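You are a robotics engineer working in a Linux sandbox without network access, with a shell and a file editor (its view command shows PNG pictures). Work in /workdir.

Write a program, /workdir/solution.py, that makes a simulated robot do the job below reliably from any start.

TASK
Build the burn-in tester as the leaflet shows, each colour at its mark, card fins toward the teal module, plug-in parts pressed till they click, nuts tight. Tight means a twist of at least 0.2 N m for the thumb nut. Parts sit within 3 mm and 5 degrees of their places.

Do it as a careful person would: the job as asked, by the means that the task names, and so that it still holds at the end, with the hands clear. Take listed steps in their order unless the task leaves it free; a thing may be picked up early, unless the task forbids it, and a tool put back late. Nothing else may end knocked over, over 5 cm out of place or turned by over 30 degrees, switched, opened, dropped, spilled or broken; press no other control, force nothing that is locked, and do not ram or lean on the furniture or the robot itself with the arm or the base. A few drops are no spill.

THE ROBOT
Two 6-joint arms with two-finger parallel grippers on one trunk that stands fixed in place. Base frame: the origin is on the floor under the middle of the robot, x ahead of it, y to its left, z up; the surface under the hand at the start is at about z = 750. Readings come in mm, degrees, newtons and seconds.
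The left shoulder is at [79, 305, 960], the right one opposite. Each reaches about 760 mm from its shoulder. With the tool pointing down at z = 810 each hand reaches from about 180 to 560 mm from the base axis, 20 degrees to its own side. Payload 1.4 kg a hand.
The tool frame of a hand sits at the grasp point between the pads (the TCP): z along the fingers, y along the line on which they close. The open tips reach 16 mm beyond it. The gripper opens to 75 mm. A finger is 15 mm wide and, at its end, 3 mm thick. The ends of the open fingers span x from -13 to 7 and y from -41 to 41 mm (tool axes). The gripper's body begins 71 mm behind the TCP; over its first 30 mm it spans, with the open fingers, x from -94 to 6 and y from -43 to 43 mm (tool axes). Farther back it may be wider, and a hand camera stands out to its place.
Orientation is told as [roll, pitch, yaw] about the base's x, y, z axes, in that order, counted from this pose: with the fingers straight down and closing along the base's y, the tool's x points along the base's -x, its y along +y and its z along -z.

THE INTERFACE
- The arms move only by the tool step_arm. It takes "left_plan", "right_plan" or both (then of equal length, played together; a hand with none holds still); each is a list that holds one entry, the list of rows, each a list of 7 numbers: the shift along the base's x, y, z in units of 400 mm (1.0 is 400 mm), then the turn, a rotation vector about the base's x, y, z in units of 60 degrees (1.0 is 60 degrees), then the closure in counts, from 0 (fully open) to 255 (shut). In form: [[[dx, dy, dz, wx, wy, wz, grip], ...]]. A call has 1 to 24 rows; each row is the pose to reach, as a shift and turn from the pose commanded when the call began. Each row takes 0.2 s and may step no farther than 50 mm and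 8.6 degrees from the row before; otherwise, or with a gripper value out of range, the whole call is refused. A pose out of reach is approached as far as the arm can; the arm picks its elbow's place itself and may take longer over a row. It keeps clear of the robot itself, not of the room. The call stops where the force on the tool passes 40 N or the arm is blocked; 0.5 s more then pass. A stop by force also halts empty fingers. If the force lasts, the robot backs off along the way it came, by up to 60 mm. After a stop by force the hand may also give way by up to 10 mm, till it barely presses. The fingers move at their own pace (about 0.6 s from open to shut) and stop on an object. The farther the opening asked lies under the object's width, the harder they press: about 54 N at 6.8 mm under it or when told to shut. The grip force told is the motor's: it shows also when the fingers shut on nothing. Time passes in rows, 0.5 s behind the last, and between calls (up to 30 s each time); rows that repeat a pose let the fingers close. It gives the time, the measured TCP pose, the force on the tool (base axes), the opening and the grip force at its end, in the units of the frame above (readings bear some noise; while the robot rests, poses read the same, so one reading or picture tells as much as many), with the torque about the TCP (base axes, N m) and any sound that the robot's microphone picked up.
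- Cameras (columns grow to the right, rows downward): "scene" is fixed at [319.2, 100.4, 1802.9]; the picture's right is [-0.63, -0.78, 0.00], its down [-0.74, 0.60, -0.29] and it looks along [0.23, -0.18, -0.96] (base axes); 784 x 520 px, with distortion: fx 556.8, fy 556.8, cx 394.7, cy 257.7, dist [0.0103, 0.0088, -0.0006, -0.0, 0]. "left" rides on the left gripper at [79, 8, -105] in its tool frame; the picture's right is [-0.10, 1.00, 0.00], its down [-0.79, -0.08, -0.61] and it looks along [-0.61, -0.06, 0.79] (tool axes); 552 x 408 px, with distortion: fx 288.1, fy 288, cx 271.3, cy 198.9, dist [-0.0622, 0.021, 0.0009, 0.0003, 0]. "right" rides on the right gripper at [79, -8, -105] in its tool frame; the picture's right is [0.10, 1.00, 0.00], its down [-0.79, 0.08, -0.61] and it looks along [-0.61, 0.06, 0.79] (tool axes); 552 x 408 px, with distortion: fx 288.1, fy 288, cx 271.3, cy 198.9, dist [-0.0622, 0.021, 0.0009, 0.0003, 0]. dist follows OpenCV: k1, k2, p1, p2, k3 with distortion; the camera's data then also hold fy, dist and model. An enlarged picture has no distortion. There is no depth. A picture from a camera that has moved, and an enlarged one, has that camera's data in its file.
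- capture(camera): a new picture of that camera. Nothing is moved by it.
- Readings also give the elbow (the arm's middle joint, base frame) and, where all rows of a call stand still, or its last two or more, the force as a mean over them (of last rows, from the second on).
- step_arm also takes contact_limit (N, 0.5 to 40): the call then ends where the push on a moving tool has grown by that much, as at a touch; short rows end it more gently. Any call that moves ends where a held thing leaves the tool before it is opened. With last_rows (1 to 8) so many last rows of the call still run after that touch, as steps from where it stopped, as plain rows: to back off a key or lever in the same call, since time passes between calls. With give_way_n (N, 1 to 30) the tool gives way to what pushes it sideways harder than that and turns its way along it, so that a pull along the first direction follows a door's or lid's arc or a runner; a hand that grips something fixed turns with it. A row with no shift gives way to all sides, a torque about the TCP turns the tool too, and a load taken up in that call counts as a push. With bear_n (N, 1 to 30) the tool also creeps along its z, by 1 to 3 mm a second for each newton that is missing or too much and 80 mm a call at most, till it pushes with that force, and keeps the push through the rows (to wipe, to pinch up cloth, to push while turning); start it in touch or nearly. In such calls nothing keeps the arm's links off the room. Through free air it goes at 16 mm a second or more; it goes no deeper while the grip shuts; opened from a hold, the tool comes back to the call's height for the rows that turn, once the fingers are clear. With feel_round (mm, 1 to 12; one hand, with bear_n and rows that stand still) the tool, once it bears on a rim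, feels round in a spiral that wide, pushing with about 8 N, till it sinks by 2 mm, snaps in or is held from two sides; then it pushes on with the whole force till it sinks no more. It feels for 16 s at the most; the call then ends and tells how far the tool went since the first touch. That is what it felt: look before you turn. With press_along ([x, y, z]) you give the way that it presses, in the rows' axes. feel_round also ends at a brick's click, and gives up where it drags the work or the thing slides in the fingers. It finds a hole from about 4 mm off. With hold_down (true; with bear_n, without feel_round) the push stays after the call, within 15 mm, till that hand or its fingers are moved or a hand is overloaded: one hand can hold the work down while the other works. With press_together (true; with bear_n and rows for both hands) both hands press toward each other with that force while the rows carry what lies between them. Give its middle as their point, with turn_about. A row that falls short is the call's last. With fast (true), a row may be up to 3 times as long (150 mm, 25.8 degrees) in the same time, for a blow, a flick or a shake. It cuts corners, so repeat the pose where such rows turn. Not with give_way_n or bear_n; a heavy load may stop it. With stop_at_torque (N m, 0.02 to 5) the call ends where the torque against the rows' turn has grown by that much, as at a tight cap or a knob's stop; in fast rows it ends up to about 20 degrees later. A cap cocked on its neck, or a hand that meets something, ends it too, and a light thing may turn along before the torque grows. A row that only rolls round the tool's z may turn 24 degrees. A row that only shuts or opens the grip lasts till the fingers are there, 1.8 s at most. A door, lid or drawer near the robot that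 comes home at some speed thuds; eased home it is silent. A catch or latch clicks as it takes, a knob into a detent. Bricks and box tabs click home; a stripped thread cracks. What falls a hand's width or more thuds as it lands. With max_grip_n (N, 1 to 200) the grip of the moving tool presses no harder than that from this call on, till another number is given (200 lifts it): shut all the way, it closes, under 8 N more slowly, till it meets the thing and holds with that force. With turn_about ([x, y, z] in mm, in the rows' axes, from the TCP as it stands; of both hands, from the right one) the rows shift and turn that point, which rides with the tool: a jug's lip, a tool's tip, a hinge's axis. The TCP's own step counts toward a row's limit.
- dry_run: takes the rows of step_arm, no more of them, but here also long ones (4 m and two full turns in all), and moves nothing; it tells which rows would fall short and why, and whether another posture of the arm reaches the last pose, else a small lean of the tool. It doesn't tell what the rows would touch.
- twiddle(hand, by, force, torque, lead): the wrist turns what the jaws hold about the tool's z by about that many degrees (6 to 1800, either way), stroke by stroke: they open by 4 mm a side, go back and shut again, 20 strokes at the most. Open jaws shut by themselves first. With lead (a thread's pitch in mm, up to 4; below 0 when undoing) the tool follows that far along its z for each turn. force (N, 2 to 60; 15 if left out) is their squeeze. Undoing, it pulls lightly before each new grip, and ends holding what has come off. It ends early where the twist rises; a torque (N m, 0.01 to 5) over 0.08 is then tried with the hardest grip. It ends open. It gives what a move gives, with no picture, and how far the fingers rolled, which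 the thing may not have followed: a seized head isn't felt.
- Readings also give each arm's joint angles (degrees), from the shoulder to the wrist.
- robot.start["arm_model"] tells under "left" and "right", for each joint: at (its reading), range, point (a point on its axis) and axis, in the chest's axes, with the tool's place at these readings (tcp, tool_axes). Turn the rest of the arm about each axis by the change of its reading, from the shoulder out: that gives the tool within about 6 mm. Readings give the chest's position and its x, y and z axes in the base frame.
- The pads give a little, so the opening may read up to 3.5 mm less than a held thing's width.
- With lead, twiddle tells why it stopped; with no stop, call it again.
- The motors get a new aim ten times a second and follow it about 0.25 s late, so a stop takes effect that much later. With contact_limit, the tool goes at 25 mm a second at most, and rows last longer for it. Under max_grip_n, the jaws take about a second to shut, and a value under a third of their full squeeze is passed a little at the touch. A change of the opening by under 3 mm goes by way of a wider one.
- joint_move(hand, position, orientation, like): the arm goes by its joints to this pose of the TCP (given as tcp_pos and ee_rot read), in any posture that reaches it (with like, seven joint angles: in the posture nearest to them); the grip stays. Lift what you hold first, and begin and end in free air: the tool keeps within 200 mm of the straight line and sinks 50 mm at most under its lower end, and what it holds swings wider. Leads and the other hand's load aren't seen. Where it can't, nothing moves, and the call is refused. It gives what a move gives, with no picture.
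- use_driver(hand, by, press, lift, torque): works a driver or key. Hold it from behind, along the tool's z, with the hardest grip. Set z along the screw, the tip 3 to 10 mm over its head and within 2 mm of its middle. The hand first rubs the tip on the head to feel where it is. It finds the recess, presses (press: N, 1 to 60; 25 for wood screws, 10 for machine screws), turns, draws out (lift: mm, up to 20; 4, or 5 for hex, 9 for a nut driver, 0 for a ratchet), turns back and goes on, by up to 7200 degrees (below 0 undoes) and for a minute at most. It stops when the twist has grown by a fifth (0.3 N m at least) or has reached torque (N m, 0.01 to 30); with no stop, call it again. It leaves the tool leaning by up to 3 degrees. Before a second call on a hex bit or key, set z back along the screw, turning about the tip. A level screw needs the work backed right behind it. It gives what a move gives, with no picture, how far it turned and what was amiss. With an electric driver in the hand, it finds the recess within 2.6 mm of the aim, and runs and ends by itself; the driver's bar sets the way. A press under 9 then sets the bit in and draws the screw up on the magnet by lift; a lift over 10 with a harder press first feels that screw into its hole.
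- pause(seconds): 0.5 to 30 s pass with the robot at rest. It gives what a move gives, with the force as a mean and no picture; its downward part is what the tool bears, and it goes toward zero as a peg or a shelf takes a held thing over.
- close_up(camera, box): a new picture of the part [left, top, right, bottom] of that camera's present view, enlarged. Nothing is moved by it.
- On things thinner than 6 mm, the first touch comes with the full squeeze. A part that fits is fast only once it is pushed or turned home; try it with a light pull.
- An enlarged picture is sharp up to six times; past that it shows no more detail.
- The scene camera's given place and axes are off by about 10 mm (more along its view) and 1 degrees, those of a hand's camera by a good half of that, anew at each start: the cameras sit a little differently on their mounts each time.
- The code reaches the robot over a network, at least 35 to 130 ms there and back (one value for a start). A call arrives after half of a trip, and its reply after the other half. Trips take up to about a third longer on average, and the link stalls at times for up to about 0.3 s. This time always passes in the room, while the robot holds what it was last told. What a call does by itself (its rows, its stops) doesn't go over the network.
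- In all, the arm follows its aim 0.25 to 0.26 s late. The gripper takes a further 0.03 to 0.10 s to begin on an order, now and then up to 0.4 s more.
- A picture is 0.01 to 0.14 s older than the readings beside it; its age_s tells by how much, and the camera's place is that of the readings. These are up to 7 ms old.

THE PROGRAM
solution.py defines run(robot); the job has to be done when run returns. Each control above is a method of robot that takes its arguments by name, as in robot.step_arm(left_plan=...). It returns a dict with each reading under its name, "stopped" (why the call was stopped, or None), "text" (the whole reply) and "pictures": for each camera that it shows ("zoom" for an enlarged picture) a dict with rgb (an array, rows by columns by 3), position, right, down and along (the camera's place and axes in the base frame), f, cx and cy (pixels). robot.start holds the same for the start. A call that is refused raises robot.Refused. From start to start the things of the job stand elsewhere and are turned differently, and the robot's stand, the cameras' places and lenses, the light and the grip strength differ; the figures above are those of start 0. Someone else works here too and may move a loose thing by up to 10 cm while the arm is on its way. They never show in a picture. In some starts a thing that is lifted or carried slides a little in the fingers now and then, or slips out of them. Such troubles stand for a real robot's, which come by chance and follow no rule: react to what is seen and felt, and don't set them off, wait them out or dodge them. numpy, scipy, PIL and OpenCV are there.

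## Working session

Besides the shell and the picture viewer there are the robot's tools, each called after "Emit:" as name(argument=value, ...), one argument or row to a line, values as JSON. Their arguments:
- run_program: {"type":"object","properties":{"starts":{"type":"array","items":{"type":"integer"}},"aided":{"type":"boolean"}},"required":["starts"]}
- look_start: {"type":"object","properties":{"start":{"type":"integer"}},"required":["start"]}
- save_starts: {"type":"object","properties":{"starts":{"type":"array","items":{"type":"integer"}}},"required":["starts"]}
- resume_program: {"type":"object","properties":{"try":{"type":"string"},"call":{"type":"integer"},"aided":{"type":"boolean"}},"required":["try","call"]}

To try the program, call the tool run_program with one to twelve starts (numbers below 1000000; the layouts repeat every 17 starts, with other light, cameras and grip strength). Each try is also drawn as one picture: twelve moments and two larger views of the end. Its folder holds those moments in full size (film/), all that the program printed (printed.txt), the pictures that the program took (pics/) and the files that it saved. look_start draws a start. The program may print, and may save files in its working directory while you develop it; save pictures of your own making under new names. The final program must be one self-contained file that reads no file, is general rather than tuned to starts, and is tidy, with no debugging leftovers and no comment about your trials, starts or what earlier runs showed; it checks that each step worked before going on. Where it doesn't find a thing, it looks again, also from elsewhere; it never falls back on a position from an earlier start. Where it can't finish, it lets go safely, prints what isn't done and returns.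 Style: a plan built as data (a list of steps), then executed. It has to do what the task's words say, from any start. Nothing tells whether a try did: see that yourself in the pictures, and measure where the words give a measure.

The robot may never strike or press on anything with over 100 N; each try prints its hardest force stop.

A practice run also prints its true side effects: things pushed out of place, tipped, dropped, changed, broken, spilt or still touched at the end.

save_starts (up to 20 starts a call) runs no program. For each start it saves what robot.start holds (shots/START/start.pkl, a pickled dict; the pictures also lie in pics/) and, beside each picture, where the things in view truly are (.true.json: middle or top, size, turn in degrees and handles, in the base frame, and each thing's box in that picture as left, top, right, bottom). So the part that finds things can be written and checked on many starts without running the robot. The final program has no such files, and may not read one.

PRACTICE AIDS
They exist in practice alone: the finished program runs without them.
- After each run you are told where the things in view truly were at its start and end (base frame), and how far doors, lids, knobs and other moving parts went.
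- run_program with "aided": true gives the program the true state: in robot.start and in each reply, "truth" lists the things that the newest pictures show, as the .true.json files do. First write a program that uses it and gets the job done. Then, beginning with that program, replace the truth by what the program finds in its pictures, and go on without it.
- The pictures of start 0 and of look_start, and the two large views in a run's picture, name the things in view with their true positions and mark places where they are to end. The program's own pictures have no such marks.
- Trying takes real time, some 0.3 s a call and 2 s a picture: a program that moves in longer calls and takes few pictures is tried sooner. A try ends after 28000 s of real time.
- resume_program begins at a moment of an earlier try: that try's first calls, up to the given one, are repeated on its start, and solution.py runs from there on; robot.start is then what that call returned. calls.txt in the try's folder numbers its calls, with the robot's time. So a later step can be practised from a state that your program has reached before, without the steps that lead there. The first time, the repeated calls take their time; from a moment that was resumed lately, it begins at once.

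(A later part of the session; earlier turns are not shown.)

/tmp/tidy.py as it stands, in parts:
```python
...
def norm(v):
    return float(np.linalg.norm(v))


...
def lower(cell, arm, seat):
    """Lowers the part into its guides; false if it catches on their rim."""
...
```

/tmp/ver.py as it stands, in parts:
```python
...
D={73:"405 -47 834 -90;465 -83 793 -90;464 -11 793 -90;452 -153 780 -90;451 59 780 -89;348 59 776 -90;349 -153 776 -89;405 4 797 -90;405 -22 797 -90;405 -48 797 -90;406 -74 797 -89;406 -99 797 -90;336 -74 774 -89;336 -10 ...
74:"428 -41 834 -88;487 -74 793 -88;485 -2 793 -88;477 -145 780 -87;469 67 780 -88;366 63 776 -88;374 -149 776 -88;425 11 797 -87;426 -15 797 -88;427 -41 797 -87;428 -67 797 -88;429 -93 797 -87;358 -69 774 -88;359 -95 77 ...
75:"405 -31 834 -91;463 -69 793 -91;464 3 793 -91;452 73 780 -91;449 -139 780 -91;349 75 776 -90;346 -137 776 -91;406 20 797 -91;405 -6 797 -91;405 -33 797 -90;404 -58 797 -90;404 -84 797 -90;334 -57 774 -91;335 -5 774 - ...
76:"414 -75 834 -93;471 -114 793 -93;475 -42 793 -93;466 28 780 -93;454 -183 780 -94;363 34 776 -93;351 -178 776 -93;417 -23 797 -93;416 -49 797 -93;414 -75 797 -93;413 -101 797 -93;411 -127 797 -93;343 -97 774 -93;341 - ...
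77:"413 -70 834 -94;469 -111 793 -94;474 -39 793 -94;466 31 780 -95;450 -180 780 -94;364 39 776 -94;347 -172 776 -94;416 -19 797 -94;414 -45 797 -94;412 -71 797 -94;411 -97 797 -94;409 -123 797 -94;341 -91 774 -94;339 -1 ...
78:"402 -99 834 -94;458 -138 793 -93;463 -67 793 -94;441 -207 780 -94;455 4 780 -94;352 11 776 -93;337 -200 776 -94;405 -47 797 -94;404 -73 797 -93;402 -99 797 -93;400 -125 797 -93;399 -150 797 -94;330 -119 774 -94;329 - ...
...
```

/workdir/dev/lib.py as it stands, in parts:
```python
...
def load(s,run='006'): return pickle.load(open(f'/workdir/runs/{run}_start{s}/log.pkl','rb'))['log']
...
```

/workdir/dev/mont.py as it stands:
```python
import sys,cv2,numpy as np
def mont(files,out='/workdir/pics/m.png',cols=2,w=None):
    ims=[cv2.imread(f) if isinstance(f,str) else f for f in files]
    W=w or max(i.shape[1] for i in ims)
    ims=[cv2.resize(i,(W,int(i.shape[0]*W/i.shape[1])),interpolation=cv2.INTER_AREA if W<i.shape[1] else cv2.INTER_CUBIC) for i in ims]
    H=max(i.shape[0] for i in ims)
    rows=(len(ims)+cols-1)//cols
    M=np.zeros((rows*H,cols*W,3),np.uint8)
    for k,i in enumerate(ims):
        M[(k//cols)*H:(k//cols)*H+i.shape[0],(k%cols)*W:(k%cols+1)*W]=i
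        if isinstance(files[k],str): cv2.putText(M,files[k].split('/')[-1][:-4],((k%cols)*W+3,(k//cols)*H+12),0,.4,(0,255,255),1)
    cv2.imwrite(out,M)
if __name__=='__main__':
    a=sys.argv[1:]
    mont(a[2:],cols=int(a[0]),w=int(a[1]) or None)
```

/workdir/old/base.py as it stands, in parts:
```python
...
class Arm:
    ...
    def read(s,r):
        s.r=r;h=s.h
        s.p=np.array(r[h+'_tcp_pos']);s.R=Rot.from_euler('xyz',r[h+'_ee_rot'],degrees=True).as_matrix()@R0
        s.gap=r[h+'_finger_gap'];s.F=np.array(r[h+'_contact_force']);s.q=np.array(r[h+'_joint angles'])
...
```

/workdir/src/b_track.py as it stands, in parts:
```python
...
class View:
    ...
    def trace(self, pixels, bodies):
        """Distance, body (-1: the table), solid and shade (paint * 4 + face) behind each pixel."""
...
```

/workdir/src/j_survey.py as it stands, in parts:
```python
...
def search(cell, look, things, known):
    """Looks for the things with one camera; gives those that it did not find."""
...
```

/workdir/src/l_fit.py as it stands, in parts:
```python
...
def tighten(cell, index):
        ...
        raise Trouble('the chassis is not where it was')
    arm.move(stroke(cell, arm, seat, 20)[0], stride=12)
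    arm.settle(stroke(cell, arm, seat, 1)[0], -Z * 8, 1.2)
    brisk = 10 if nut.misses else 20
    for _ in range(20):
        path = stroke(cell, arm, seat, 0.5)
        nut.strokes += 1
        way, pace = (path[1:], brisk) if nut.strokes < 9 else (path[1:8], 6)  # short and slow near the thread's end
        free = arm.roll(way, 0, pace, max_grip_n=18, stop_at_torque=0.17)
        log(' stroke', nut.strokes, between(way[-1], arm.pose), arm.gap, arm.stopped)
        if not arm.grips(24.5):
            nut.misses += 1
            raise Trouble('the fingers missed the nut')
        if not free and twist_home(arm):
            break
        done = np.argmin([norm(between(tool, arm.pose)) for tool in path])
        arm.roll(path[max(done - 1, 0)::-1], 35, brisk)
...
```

View /workdir/pics/v_a.png

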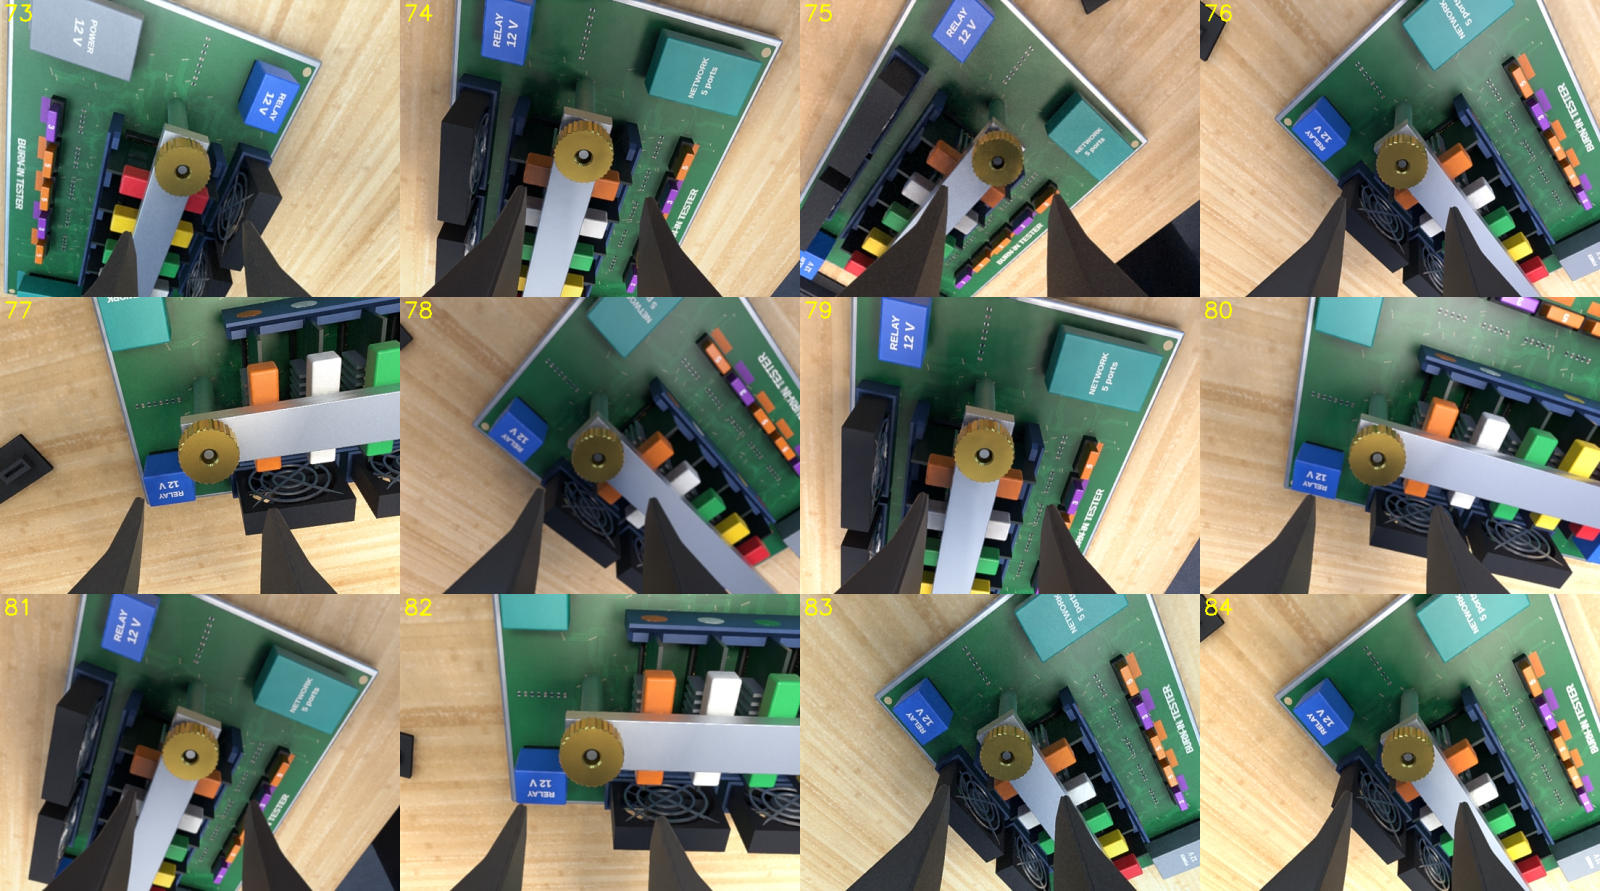

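View /workdir/pics/v_b.png

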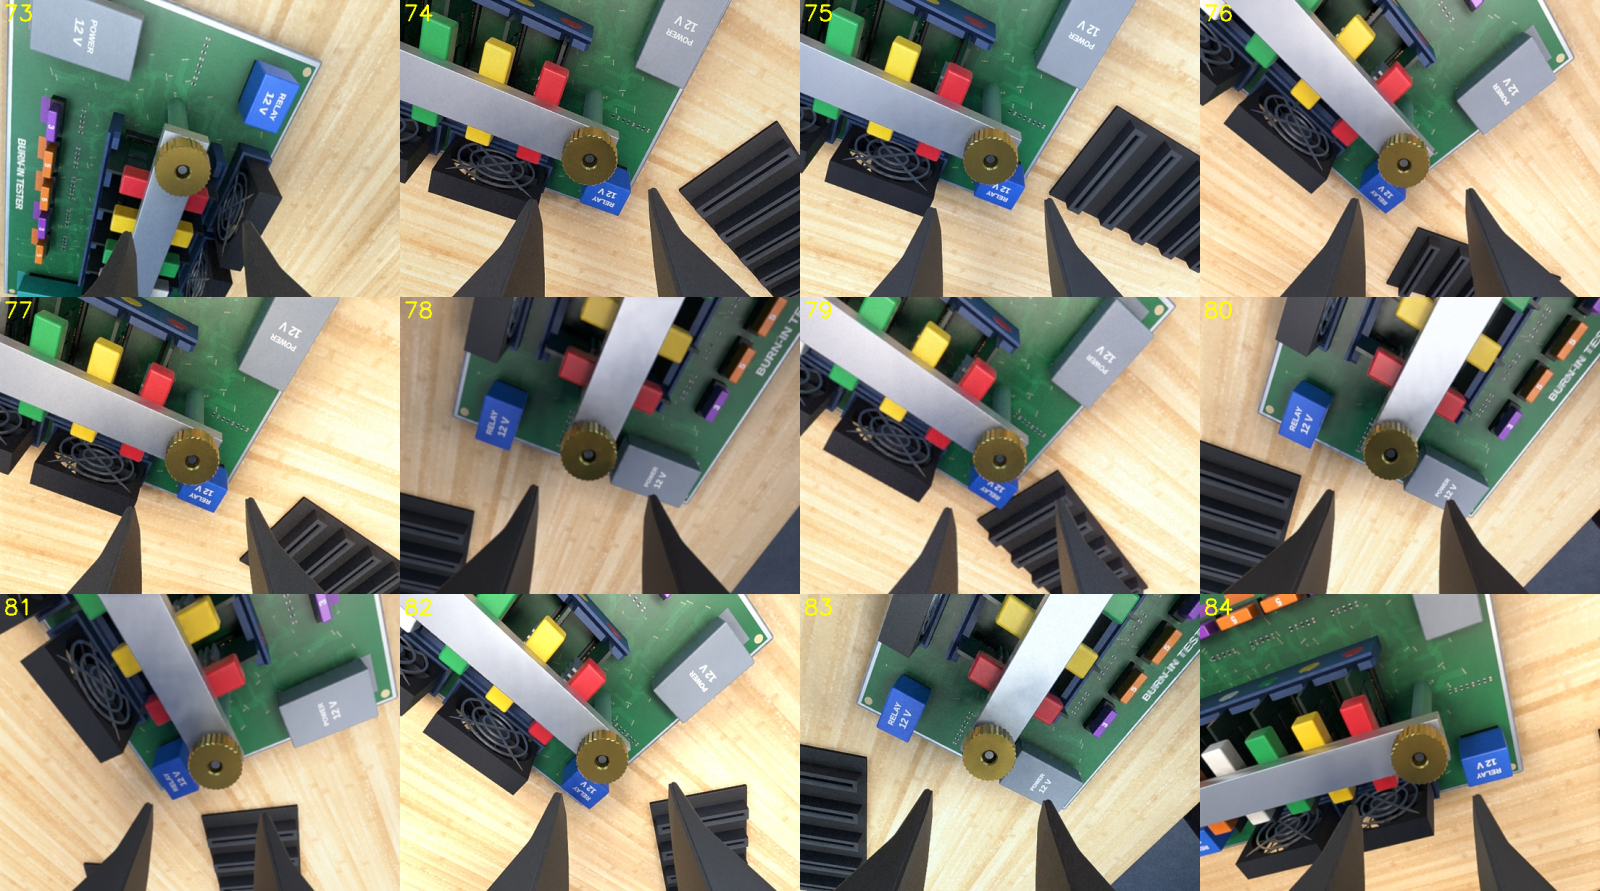

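```bash
cd /workdir; cat > /tmp/ver2.py <<'E'
import numpy as np,glob,re,cv2,sys,json
sys.path.insert(0,'/workdir/dev')
from mont import mont
C=[]
for s in range(73,85):
    d=f'/workdir/runs/049_start{s}/';fs=sorted(glob.glob(d+'pics/*.png'),key=lambda f:int(f.split('/')[-1].split('_')[0]))
    # whole hand pictures taken while the bar / first nut is brought: all cards and fuses are in
    best=None
    for f in fs:
        j=json.load(open(f[:-3]+'json'));n=int(f.split('/')[-1].split('_')[0])
        p,a,r=np.array(j['position']),np.array(j['along']),np.array(j['right'])
        if n>0.72*int(fs[-1].split('/')[-1].split('_')[0]) and p[2]<1100 and a[2]<-.3:
            hit=p+a*(790-p[2])/a[2];sc=np.linalg.norm(hit[:2]-(385,-60))+60*(1-abs(r[1]))+abs(j.get('f',400)-380)/6
            if best is None or sc<best[0]: best=sc,f
    i=cv2.imread(best[1]);cv2.putText(i,str(s)+' '+best[1].split('/')[-1],(5,28),0,.8,(0,255,255),2);C.append(i)
    L=[l.split() for l in open(d+'calls.txt') if l[0].isdigit()];runs=[];k=0
    for l in L:
        if l[3]=='step_arm': k+=1
        else:
            if k>17: runs.append(k)
            k=0
    print(s,'long runs of moves without a picture:',runs[-4:])
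mont(C,'/workdir/pics/v_c.png',3,540)
E
dev/py /tmp/ver2.py; for s in 62 63 64 65 66 67 71 72; do echo "== $s"; grep -E " stroke |twist|eased" runs/047_start$s/log.txt | awk '/stroke/{n=$3} /twist/{t=t" "$3"/"$6} /eased/{print "strokes",n,"yaw/torque:",t; t=""}' | tr -d ']' | cut -c1-170; done; ls runs/049_start73/pics | sort -n | grep png | tail -28 | tr '\n' ' '
```

```text
73 long runs of moves without a picture: [53, 43]
74 long runs of moves without a picture: [50, 42]
75 long runs of moves without a picture: [48, 47]
76 long runs of moves without a picture: [34, 44]
77 long runs of moves without a picture: [36, 38]
78 long runs of moves without a picture: [36, 49]
79 long runs of moves without a picture: [51, 49]
80 long runs of moves without a picture: [19, 41, 54]
81 long runs of moves without a picture: [18, 51, 37]
82 long runs of moves without a picture: [36, 45]
83 long runs of moves without a picture: [18, 39, 48]
84 long runs of moves without a picture: [34, 38]
== 62
strokes 12 yaw/torque:  17.26/-0.1 16.86/0.1 15.96/0.3 15.26/0.3 14.16/0.3 13.06/0.4
strokes 13 yaw/torque:  -61.84/-0.0 -62.34/0.1 -63.54/0.2 -64.74/0.3 -65.54/0.3 -66.24/0.2 -67.34/0.3 -68.33/0.4
== 63
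strokes 12 yaw/torque:  13.37/-0.0 13.07/0.1 11.57/0.3 10.67/0.2 9.87/0.3 9.07/0.3 8.26/0.2 6.87/0.4
strokes 15 yaw/torque:  75.77/0.0 75.17/0.1 73.67/0.2 72.37/0.2 70.87/0.3 70.37/0.3 69.87/0.3
strokes 17 yaw/torque:  120.42/-0.1 120.12/0.2 119.62/0.2 118.33/0.4 118.13/0.2 116.72/0.3 116.42/0.3 115.52/0.3 115.03/0.3 114.52/0.4
== 64
strokes 12 yaw/torque:  24.96/-0.0 24.36/0.1 22.86/0.2 21.96/0.2 20.46/0.3 19.76/0.2 18.86/0.3 18.06/0.3 17.06/0.3 16.16/0.3 15.86/0.3 15.06/0.4
strokes 12 yaw/torque:  46.45/-0.0
strokes 13 yaw/torque:  133.45/0.0 132.96/0.2 132.05/0.3 131.15/0.3 130.76/0.3 129.76/0.1 128.16/0.4
== 65
strokes 12 yaw/torque:  37.66/-0.1 37.06/0.2 36.06/0.2 34.66/0.3 33.76/0.3 33.26/0.4
strokes 13 yaw/torque:  33.86/-0.0 33.37/0.2 32.35/0.2 31.26/0.3 30.25/0.3 29.73/0.3 28.70/0.3 27.82/0.4
== 66
strokes 13 yaw/torque:  100.35/-0.0 99.75/0.2 99.05/0.3 98.03/0.2 96.73/0.3 96.03/0.2 94.92/0.4
strokes 13 yaw/torque:  121.48/0.0 120.68/0.2 119.48/0.2 118.47/0.3 117.67/0.3 116.66/0.2 115.35/0.3 114.85/0.3 114.05/0.3 113.44/0.3 112.82/0.3 112.03/0.3
strokes 15 yaw/torque:  109.85/0.1 109.45/0.4 109.15/0.2 108.25/0.4
== 67
strokes 12 yaw/torque:  -12.05/0.0 -12.55/0.2 -13.95/0.3 -14.55/0.1 -15.95/0.3 -16.45/0.3 -17.44/0.3 -18.25/0.3 -19.15/0.3 -19.85/0.3 -20.35/0.3 -20.95/0.4
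strokes 13 yaw/torque:  112.29/0.1 111.89/0.3 111.69/0.3 111.29/0.3 110.99/0.4 110.70/0.4
strokes 13 yaw/torque:  41.71/0.0 40.91/0.2 40.02/0.2 38.72/0.3 38.12/0.2 37.13/0.3 36.43/0.3 35.34/0.2 34.34/0.4
== 71
strokes 12 yaw/torque:  67.54/-0.1 67.04/0.3 66.74/0.2 65.24/0.2 64.34/0.3 63.54/0.4
strokes 12 yaw/torque:  -21.52/-0.1
strokes 13 yaw/torque:  53.69/-0.1 53.29/0.1 52.28/0.3 51.48/0.3 49.87/0.1 49.07/0.3 48.17/0.3 47.46/0.3 46.76/0.3 45.66/0.3 45.45/0.3 44.84/0.3
== 72
strokes 13 yaw/torque:  121.58/-0.0 121.18/0.2 119.97/0.3 118.96/0.3 118.26/0.3 117.75/0.3 116.86/0.3 116.35/0.3 115.54/0.2 114.13/0.3 113.33/0.2 112.51/0.3
strokes 14 yaw/torque:  111.28/0.0 110.98/0.2 110.57/0.4 110.17/0.4
strokes 12 yaw/torque:  -25.91/-0.0 -26.31/0.2 -27.31/0.2 -28.61/0.3 -29.31/0.2 -30.21/0.3 -31.21/0.3 -32.20/0.3 -33.30/0.4 -34.00/0.3 -34.20/0.3 -35.00/0.3
577_zoom.png 590_zoom.png 593_zoom.png 608_zoom.png 618_zoom.png 621_zoom.png 633_zoom.png 635_zoom.png 649_zoom.png 659_zoom.png 662_zoom.png 679_right.png 736_scene.png 737_zoom.png 738_zoom.png 739_zoom.png 740_zoom.png 741_zoom.png 742_zoom.png 744_right.png 759_zoom.png 761_zoom.png 775_zoom.png 789_zoom.png 797_zoom.png 800_zoom.png 818_left.png 864_zoom.png 
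```

View /workdir/pics/v_c.png

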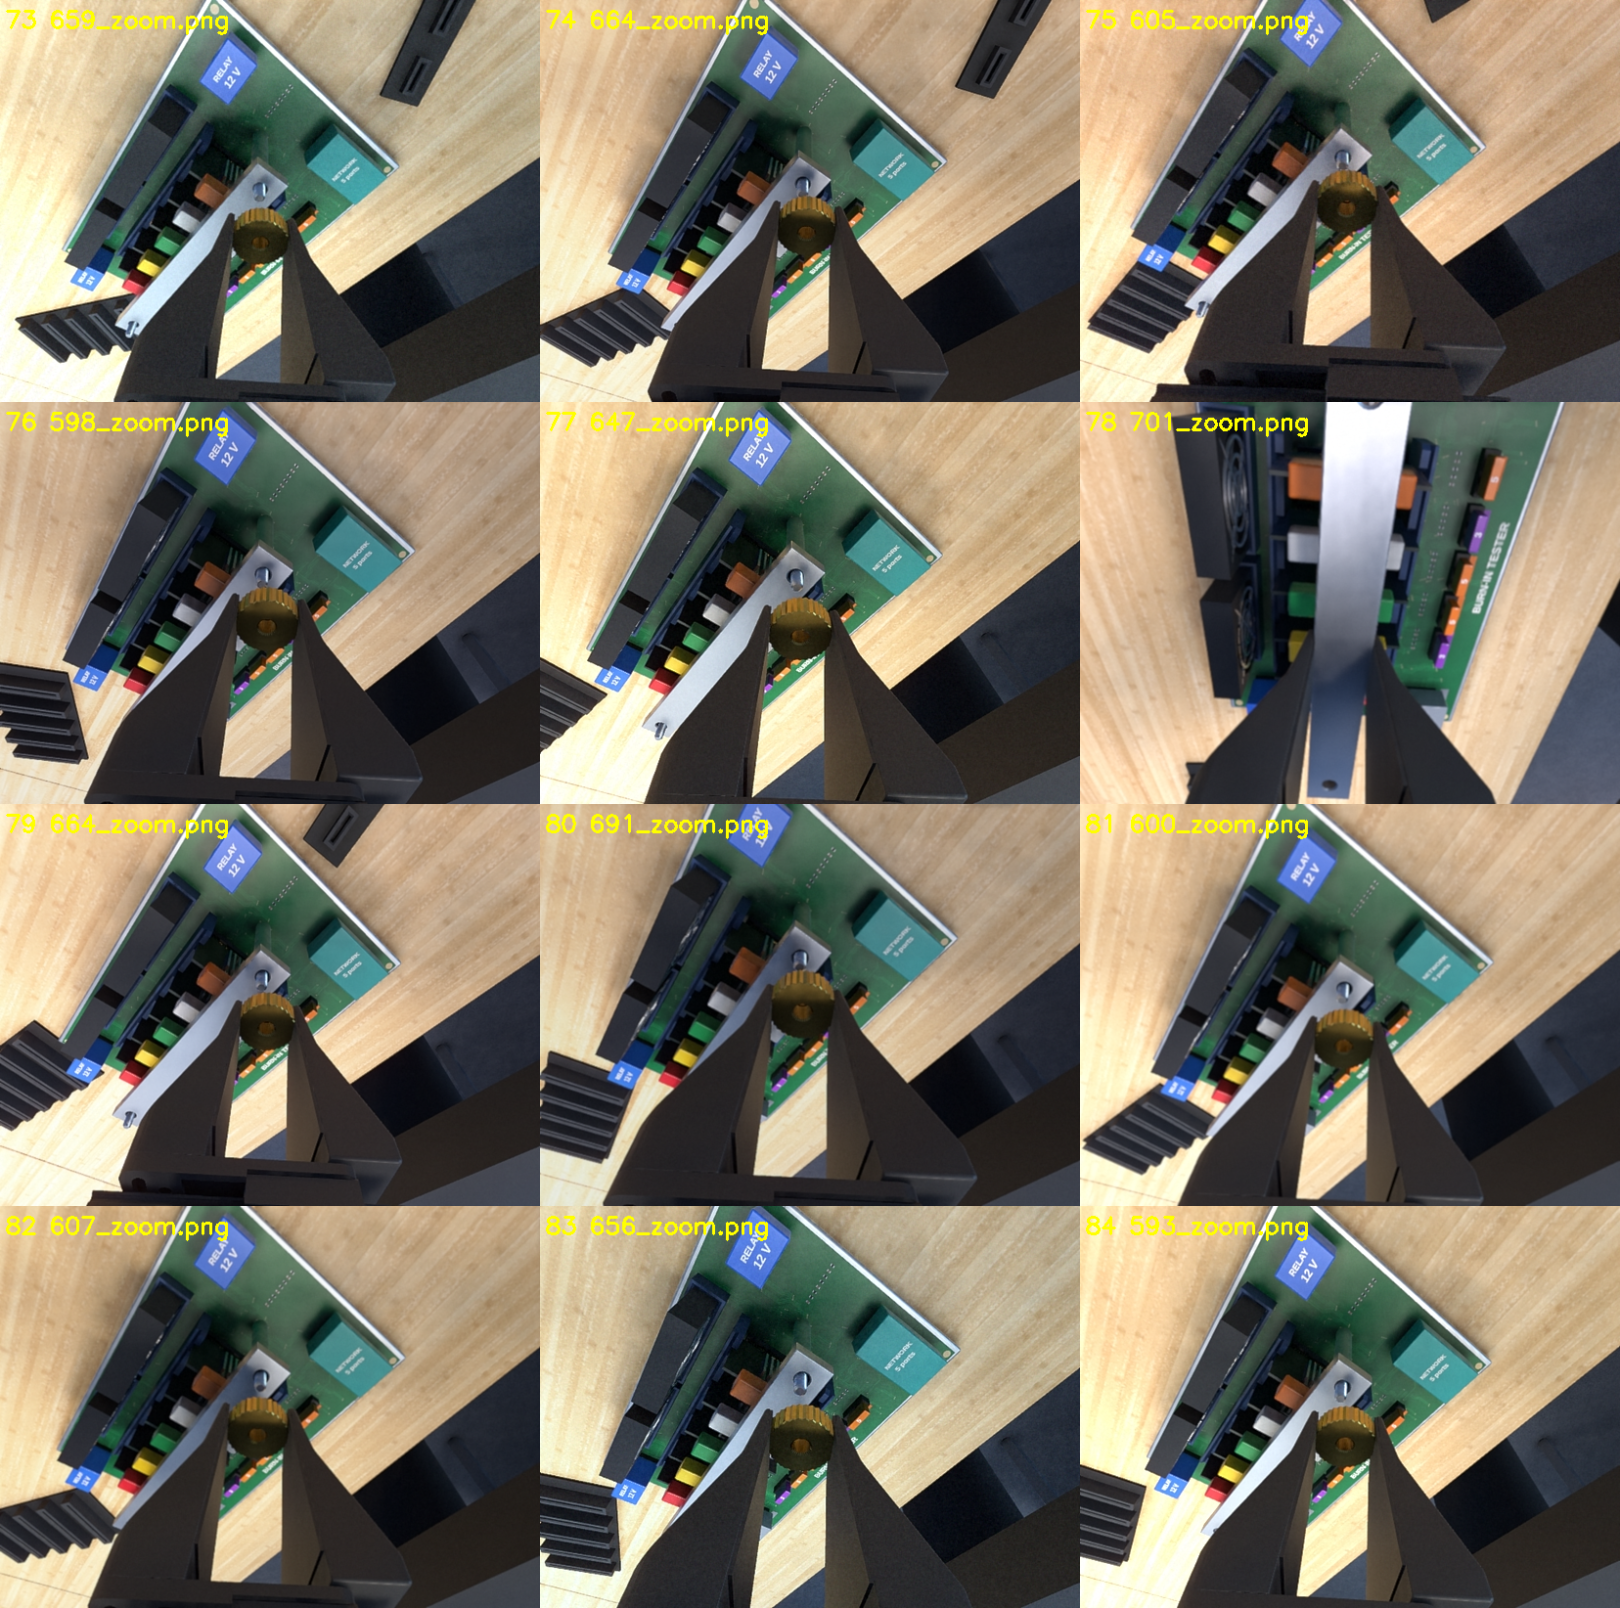

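```bash
cd /workdir; cat > /tmp/ver3.py <<'E'
import numpy as np,glob,re,cv2,sys,json
sys.path.insert(0,'/workdir/dev')
from mont import mont
src=open('/tmp/ver.py').read();exec(src[src.index('D={'):src.index('S=[[')])
C=[]
for s in range(73,85):
    P=np.array([r.split() for r in D[s].split(';')],float)
    d=f'/workdir/runs/049_start{s}/';fs=sorted(glob.glob(d+'pics/*.png'),key=lambda f:int(f.split('/')[-1].split('_')[0]))
    pick=None
    for f in fs:
        j=json.load(open(f[:-3]+'json'));p,a,r,dn=(np.array(j[k]) for k in('position','along','right','down'))
        if 'zoom' not in f or p[2]>1100: continue
        i=None;v=P[15,:3]-p;z=v@a;fx=j.get('f') or j['fx'];u=np.array([j['cx']+fx*v@r/z,j['cy']+fx*v@dn/z])
        if z>0 and np.linalg.norm(u-(276,204))<70 and z<190: pick=f
    i=cv2.imread(pick);cv2.putText(i,str(s)+' '+pick.split('/')[-1],(5,28),0,.8,(0,255,255),2);C.append(i)
mont(C,'/workdir/pics/v_c.png',3,520)
d='/workdir/runs/049_start73/pics/';mont([d+'744_right.png',d+'759_zoom.png',d+'761_zoom.png'],cols=3,w=520)
T=[]
for f in glob.glob('/workdir/runs/047_start*/trace.txt'):
    for l in open(f):
        m=re.search(r'T\[(\S+), (\S+), (\S+)\]',l)
        if 'stop_at_torque' in l and m and 'stopped' not in l.split('->')[1].lower() and l.rstrip().endswith(tuple('0123456789')): T.append(float(m[3]))
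print(len(T),'free strokes, torque read at their end: percentiles 5,50,95,max',np.percentile(T,[5,50,95,100]))
E
dev/py /tmp/ver3.py
```

```text
[ WARN:0@0.140] global loadsave.cpp:275 findDecoder imread_(''): can't open/read file: check file path/integrity
Traceback (most recent call last):
  File "/tmp/ver3.py", line 15, in <module>
    i=cv2.imread(pick);cv2.putText(i,str(s)+' '+pick.split('/')[-1],(5,28),0,.8,(0,255,255),2);C.append(i)
                                                ^^^^^^^^^^
AttributeError: 'NoneType' object has no attribute 'split'
```

View /workdir/pics/v_c.png

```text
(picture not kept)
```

View /workdir/pics/m.png

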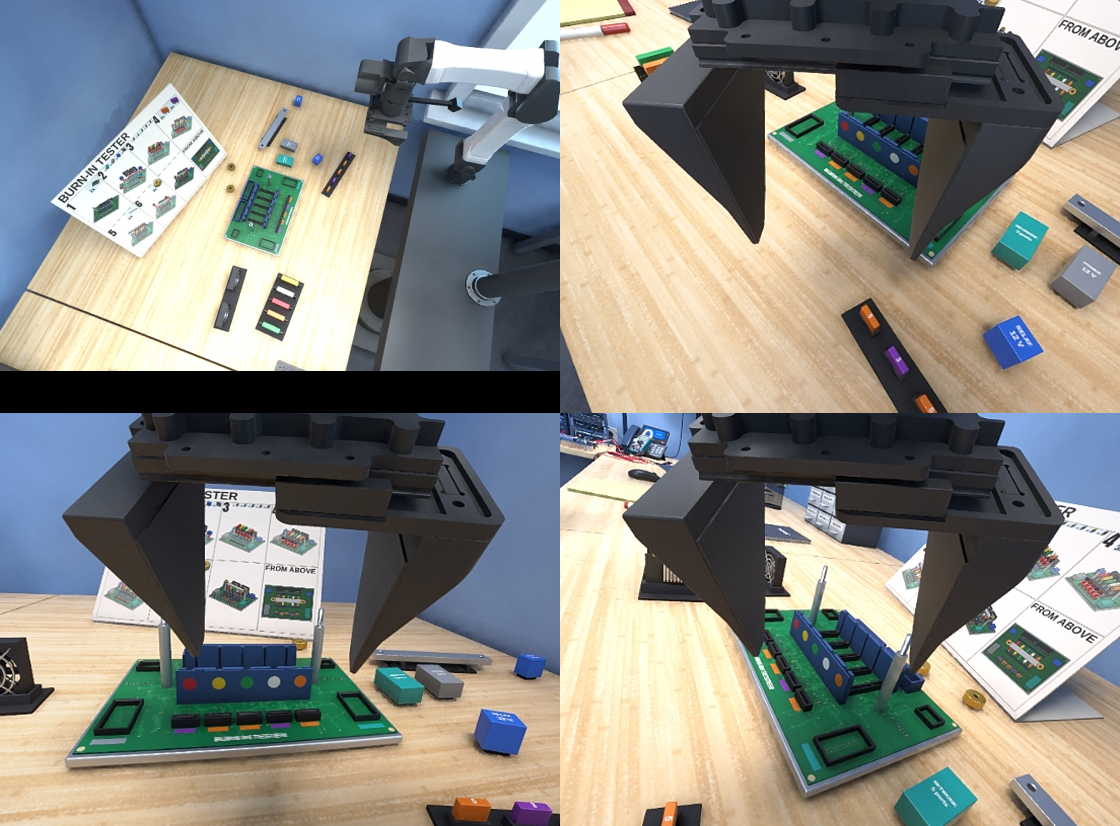

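```bash
cd /workdir; rm -f pics/v_c.png pics/m.png; cat > /tmp/ver3.py <<'E'
import numpy as np,glob,re,cv2,sys,json
sys.path.insert(0,'/workdir/dev')
from mont import mont
src=open('/tmp/ver.py').read();exec(src[src.index('D={'):src.index('S=[[')])
C=[]
for s in range(73,85):
    P=np.array([r.split() for r in D[s].split(';')],float)
    d=f'/workdir/runs/049_start{s}/';fs=sorted(glob.glob(d+'pics/*.png'),key=lambda f:int(f.split('/')[-1].split('_')[0]))
    opts=[]
    for f in fs:
        j=json.load(open(f[:-3]+'json'));p,a,r,dn=(np.array(j[k]) for k in('position','along','right','down'))
        if 'zoom' not in f or p[2]>1100: continue
        fx=j.get('f') or j['fx'];ray=a+r*(276-j['cx'])/fx+dn*(204-j['cy'])/fx;ray/=np.linalg.norm(ray)
        t=lambda q:np.linalg.norm(np.cross(q-p,ray))
        opts.append((f,t(P[7,:3]),t(P[11,:3]),t(P[15,:3]),abs(r[1]),p[2]))
    N=int(fs[-1].split('/')[-1].split('_')[0]);n=lambda o:int(o[0].split('/')[-1].split('_')[0])
    good=[o for o in opts if o[1]<35 and o[4]<.5 and .35*N<n(o)<.68*N] or [o for o in opts if o[1]<45 and .35*N<n(o)<.68*N]
    f=good[-1][0];i=cv2.imread(f);cv2.putText(i,str(s)+' '+f.split('/')[-1],(5,28),0,.8,(0,255,255),2);C.append(i)
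mont(C,'/workdir/pics/v_c.png',4,400)
d='/workdir/runs/049_start73/pics/';mont([d+'744_right.png',d+'759_zoom.png',d+'761_zoom.png'],cols=3,w=500)
T=[]
for f in glob.glob('/workdir/runs/047_start*/trace.txt'):
    for l in open(f):
        m=re.search(r'T\[(\S+), (\S+), (\S+)\]',l)
        if 'stop_at_torque' in l and m and l.rstrip().endswith(tuple('0123456789')): T.append(float(m[3]))
print(len(T),'free strokes, torque read at their end: percentiles 5,50,95,max',np.percentile(T,[5,50,95,100]))
E
dev/py /tmp/ver3.py; ls pics/v_c.png pics/m.png
```

```text
207 free strokes, torque read at their end: percentiles 5,50,95,max [0.023 0.08  0.127 0.18 ]
pics/m.png
pics/v_c.png
```

View /workdir/pics/v_c.png

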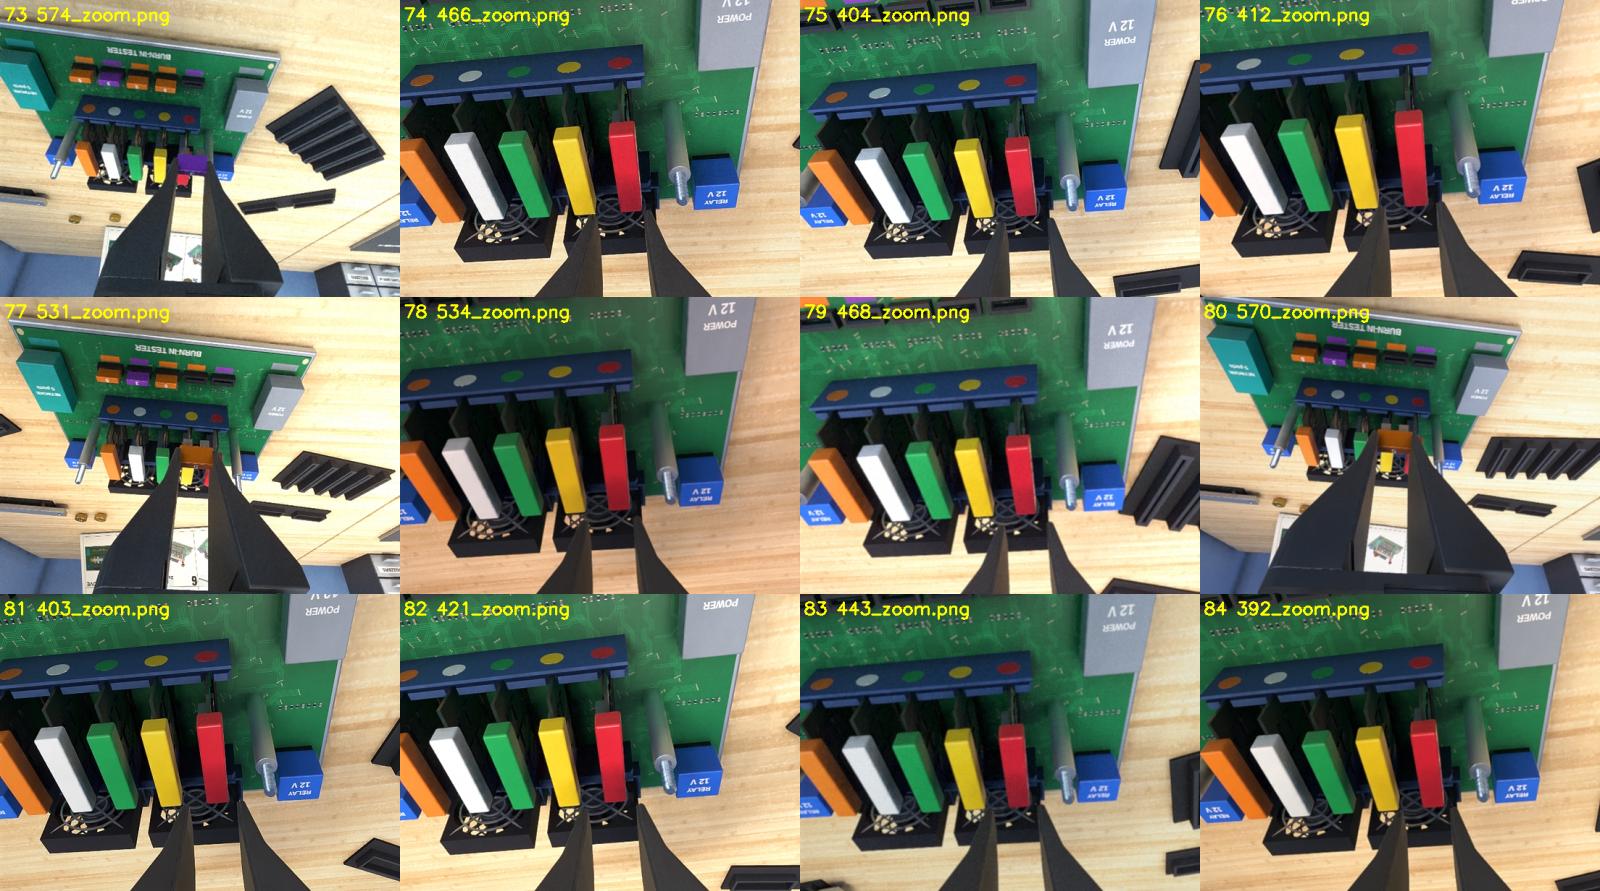

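View /workdir/pics/m.png

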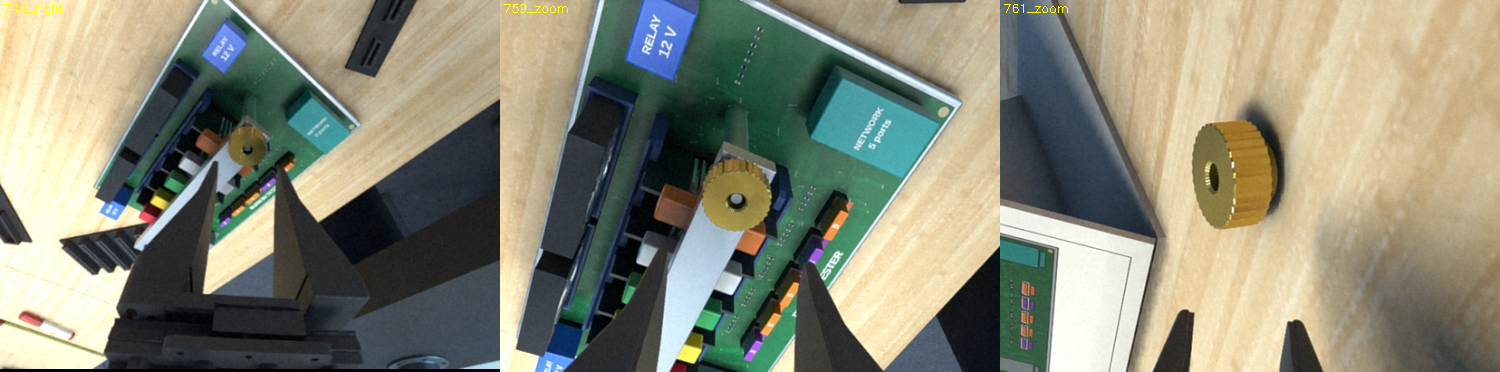

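```bash
cd /workdir; cat > /tmp/ver4.py <<'E'
import numpy as np,glob,cv2,sys,json
sys.path.insert(0,'/workdir/dev')
from mont import mont
src=open('/tmp/ver.py').read();exec(src[src.index('D={'):src.index('S=[[')])
C=[]
for s in range(73,85):
    P=np.array([r.split() for r in D[s].split(';')],float)
    d=f'/workdir/runs/049_start{s}/';fs=sorted(glob.glob(d+'pics/*.png'),key=lambda f:int(f.split('/')[-1].split('_')[0]))
    N=int(fs[-1].split('/')[-1].split('_')[0]);pick=None
    for f in fs:
        j=json.load(open(f[:-3]+'json'));p,a,r,dn=(np.array(j[k]) for k in('position','along','right','down'));n=int(f.split('/')[-1].split('_')[0])
        fx=j.get('f') or j['fx'];ray=a+r*(276-j['cx'])/fx+dn*(204-j['cy'])/fx;ray/=np.linalg.norm(ray)
        if 'zoom' in f and p[2]<1100 and fx>500 and np.linalg.norm(np.cross(P[7,:3]-p,ray))<40 and .35*N<n<.63*N: pick=f
    i=cv2.imread(pick)[70:290,40:400];i=(255*(i/255.)**.45).astype(np.uint8);cv2.putText(i,str(s),(5,24),0,.8,(0,0,255),2);C.append(i)
mont(C,'/workdir/pics/v_d.png',3,520)
E
dev/py /tmp/ver4.py; for s in 73 78 84; do cmp solution.py runs/049_start$s/solution.py && echo same; done; grep -n -i "open(\|pickle\|truth\|/workdir\|trial\|debug\|import " solution.py
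```

```text
same
same
same
5:import heapq
6:from collections import namedtuple
7:from functools import lru_cache
8:from itertools import permutations, product
9:from operator import itemgetter
11:import cv2
12:import numpy as np
13:from scipy.optimize import linprog
14:from scipy.spatial.transform import Rotation
[ WARN:0@0.167] global loadsave.cpp:275 findDecoder imread_(''): can't open/read file: check file path/integrity
Traceback (most recent call last):
  File "/tmp/ver4.py", line 14, in <module>
    i=cv2.imread(pick)[70:290,40:400];i=(255*(i/255.)**.45).astype(np.uint8);cv2.putText(i,str(s),(5,24),0,.8,(0,0,255),2);C.append(i)
      ~~~~~~~~~~~~~~~~^^^^^^^^^^^^^^^
TypeError: 'NoneType' object is not subscriptable
```

View /workdir/pics/v_d.png

```text
The path /workdir/pics/v_d.png does not exist. Please provide a valid path.
```

```bash
cd /workdir; sed -i 's/fx>500 and np.linalg.norm(np.cross(P\[7,:3\]-p,ray))<40 and .35\*N<n<.63\*N/fx>380 and np.linalg.norm(np.cross(P[7,:3]-p,ray))<35 and .35*N<n<.63*N/' /tmp/ver4.py; dev/py /tmp/ver4.py && ls pics/v_d.png
```

```text
pics/v_d.png
```

View /workdir/pics/v_d.png

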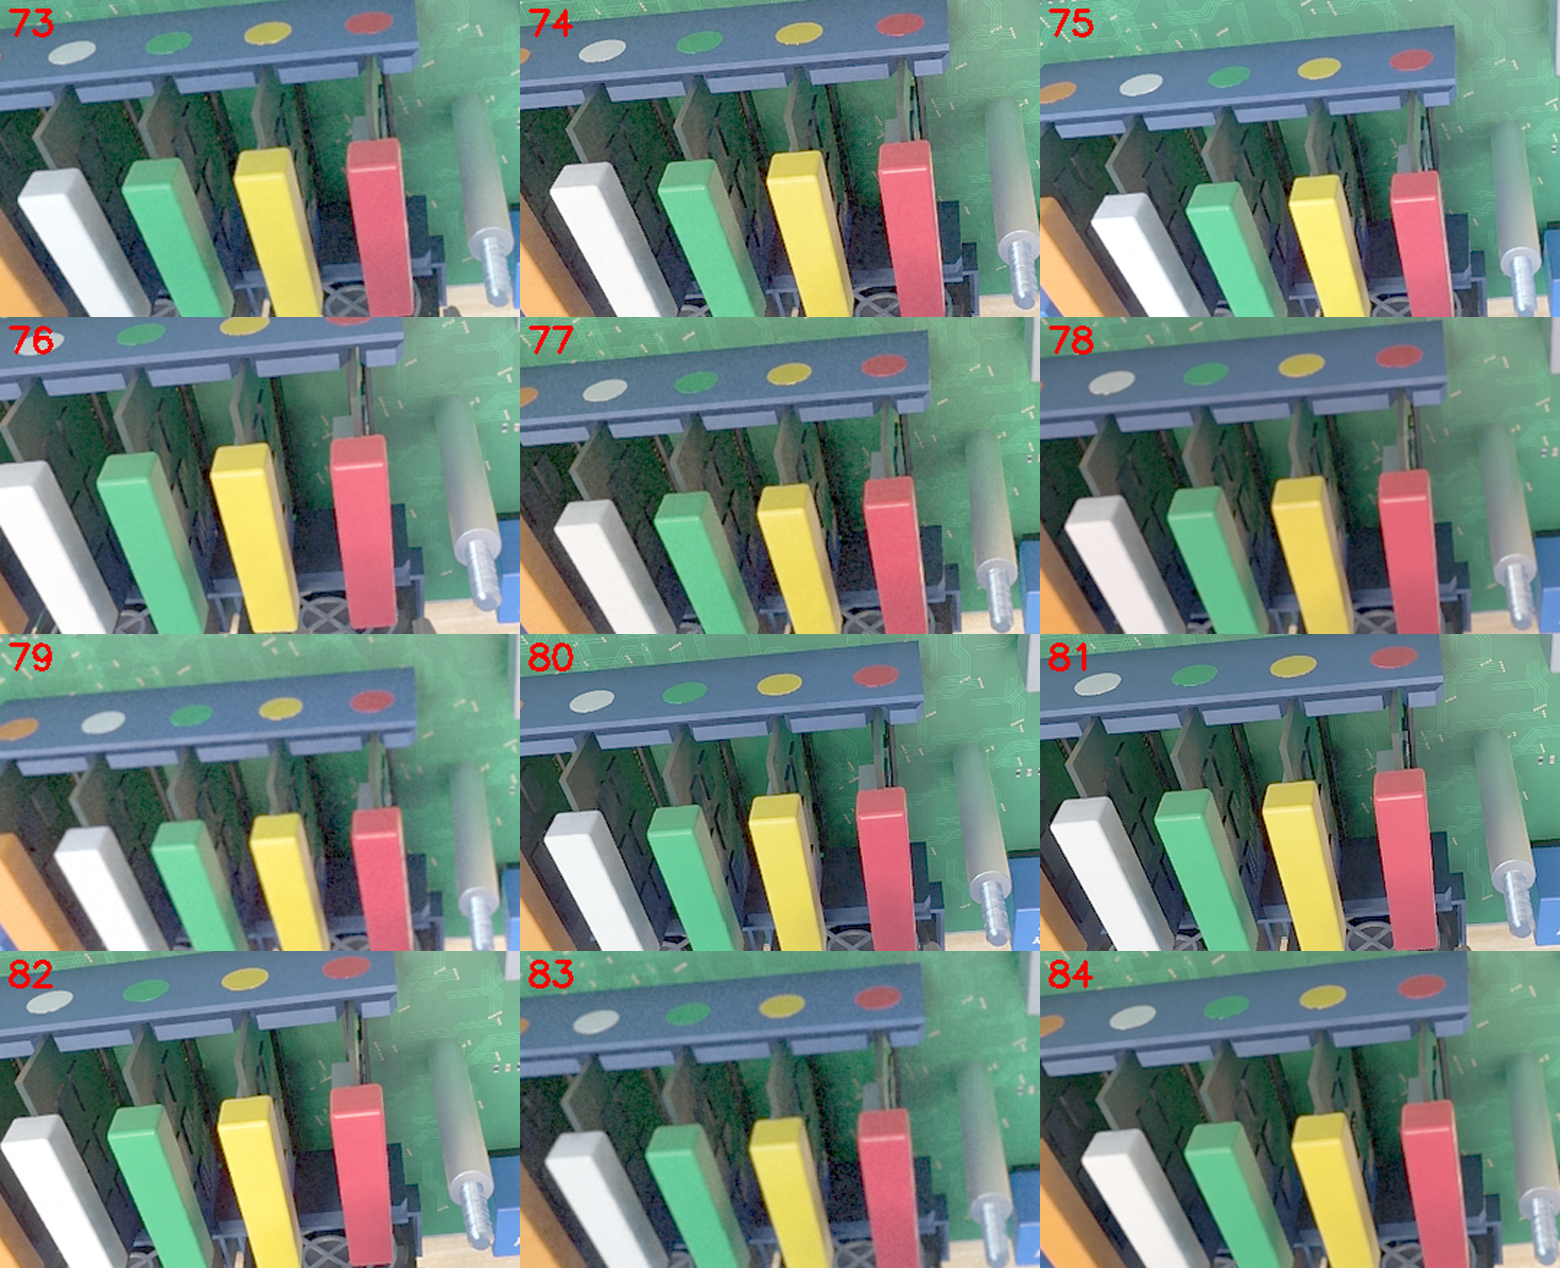

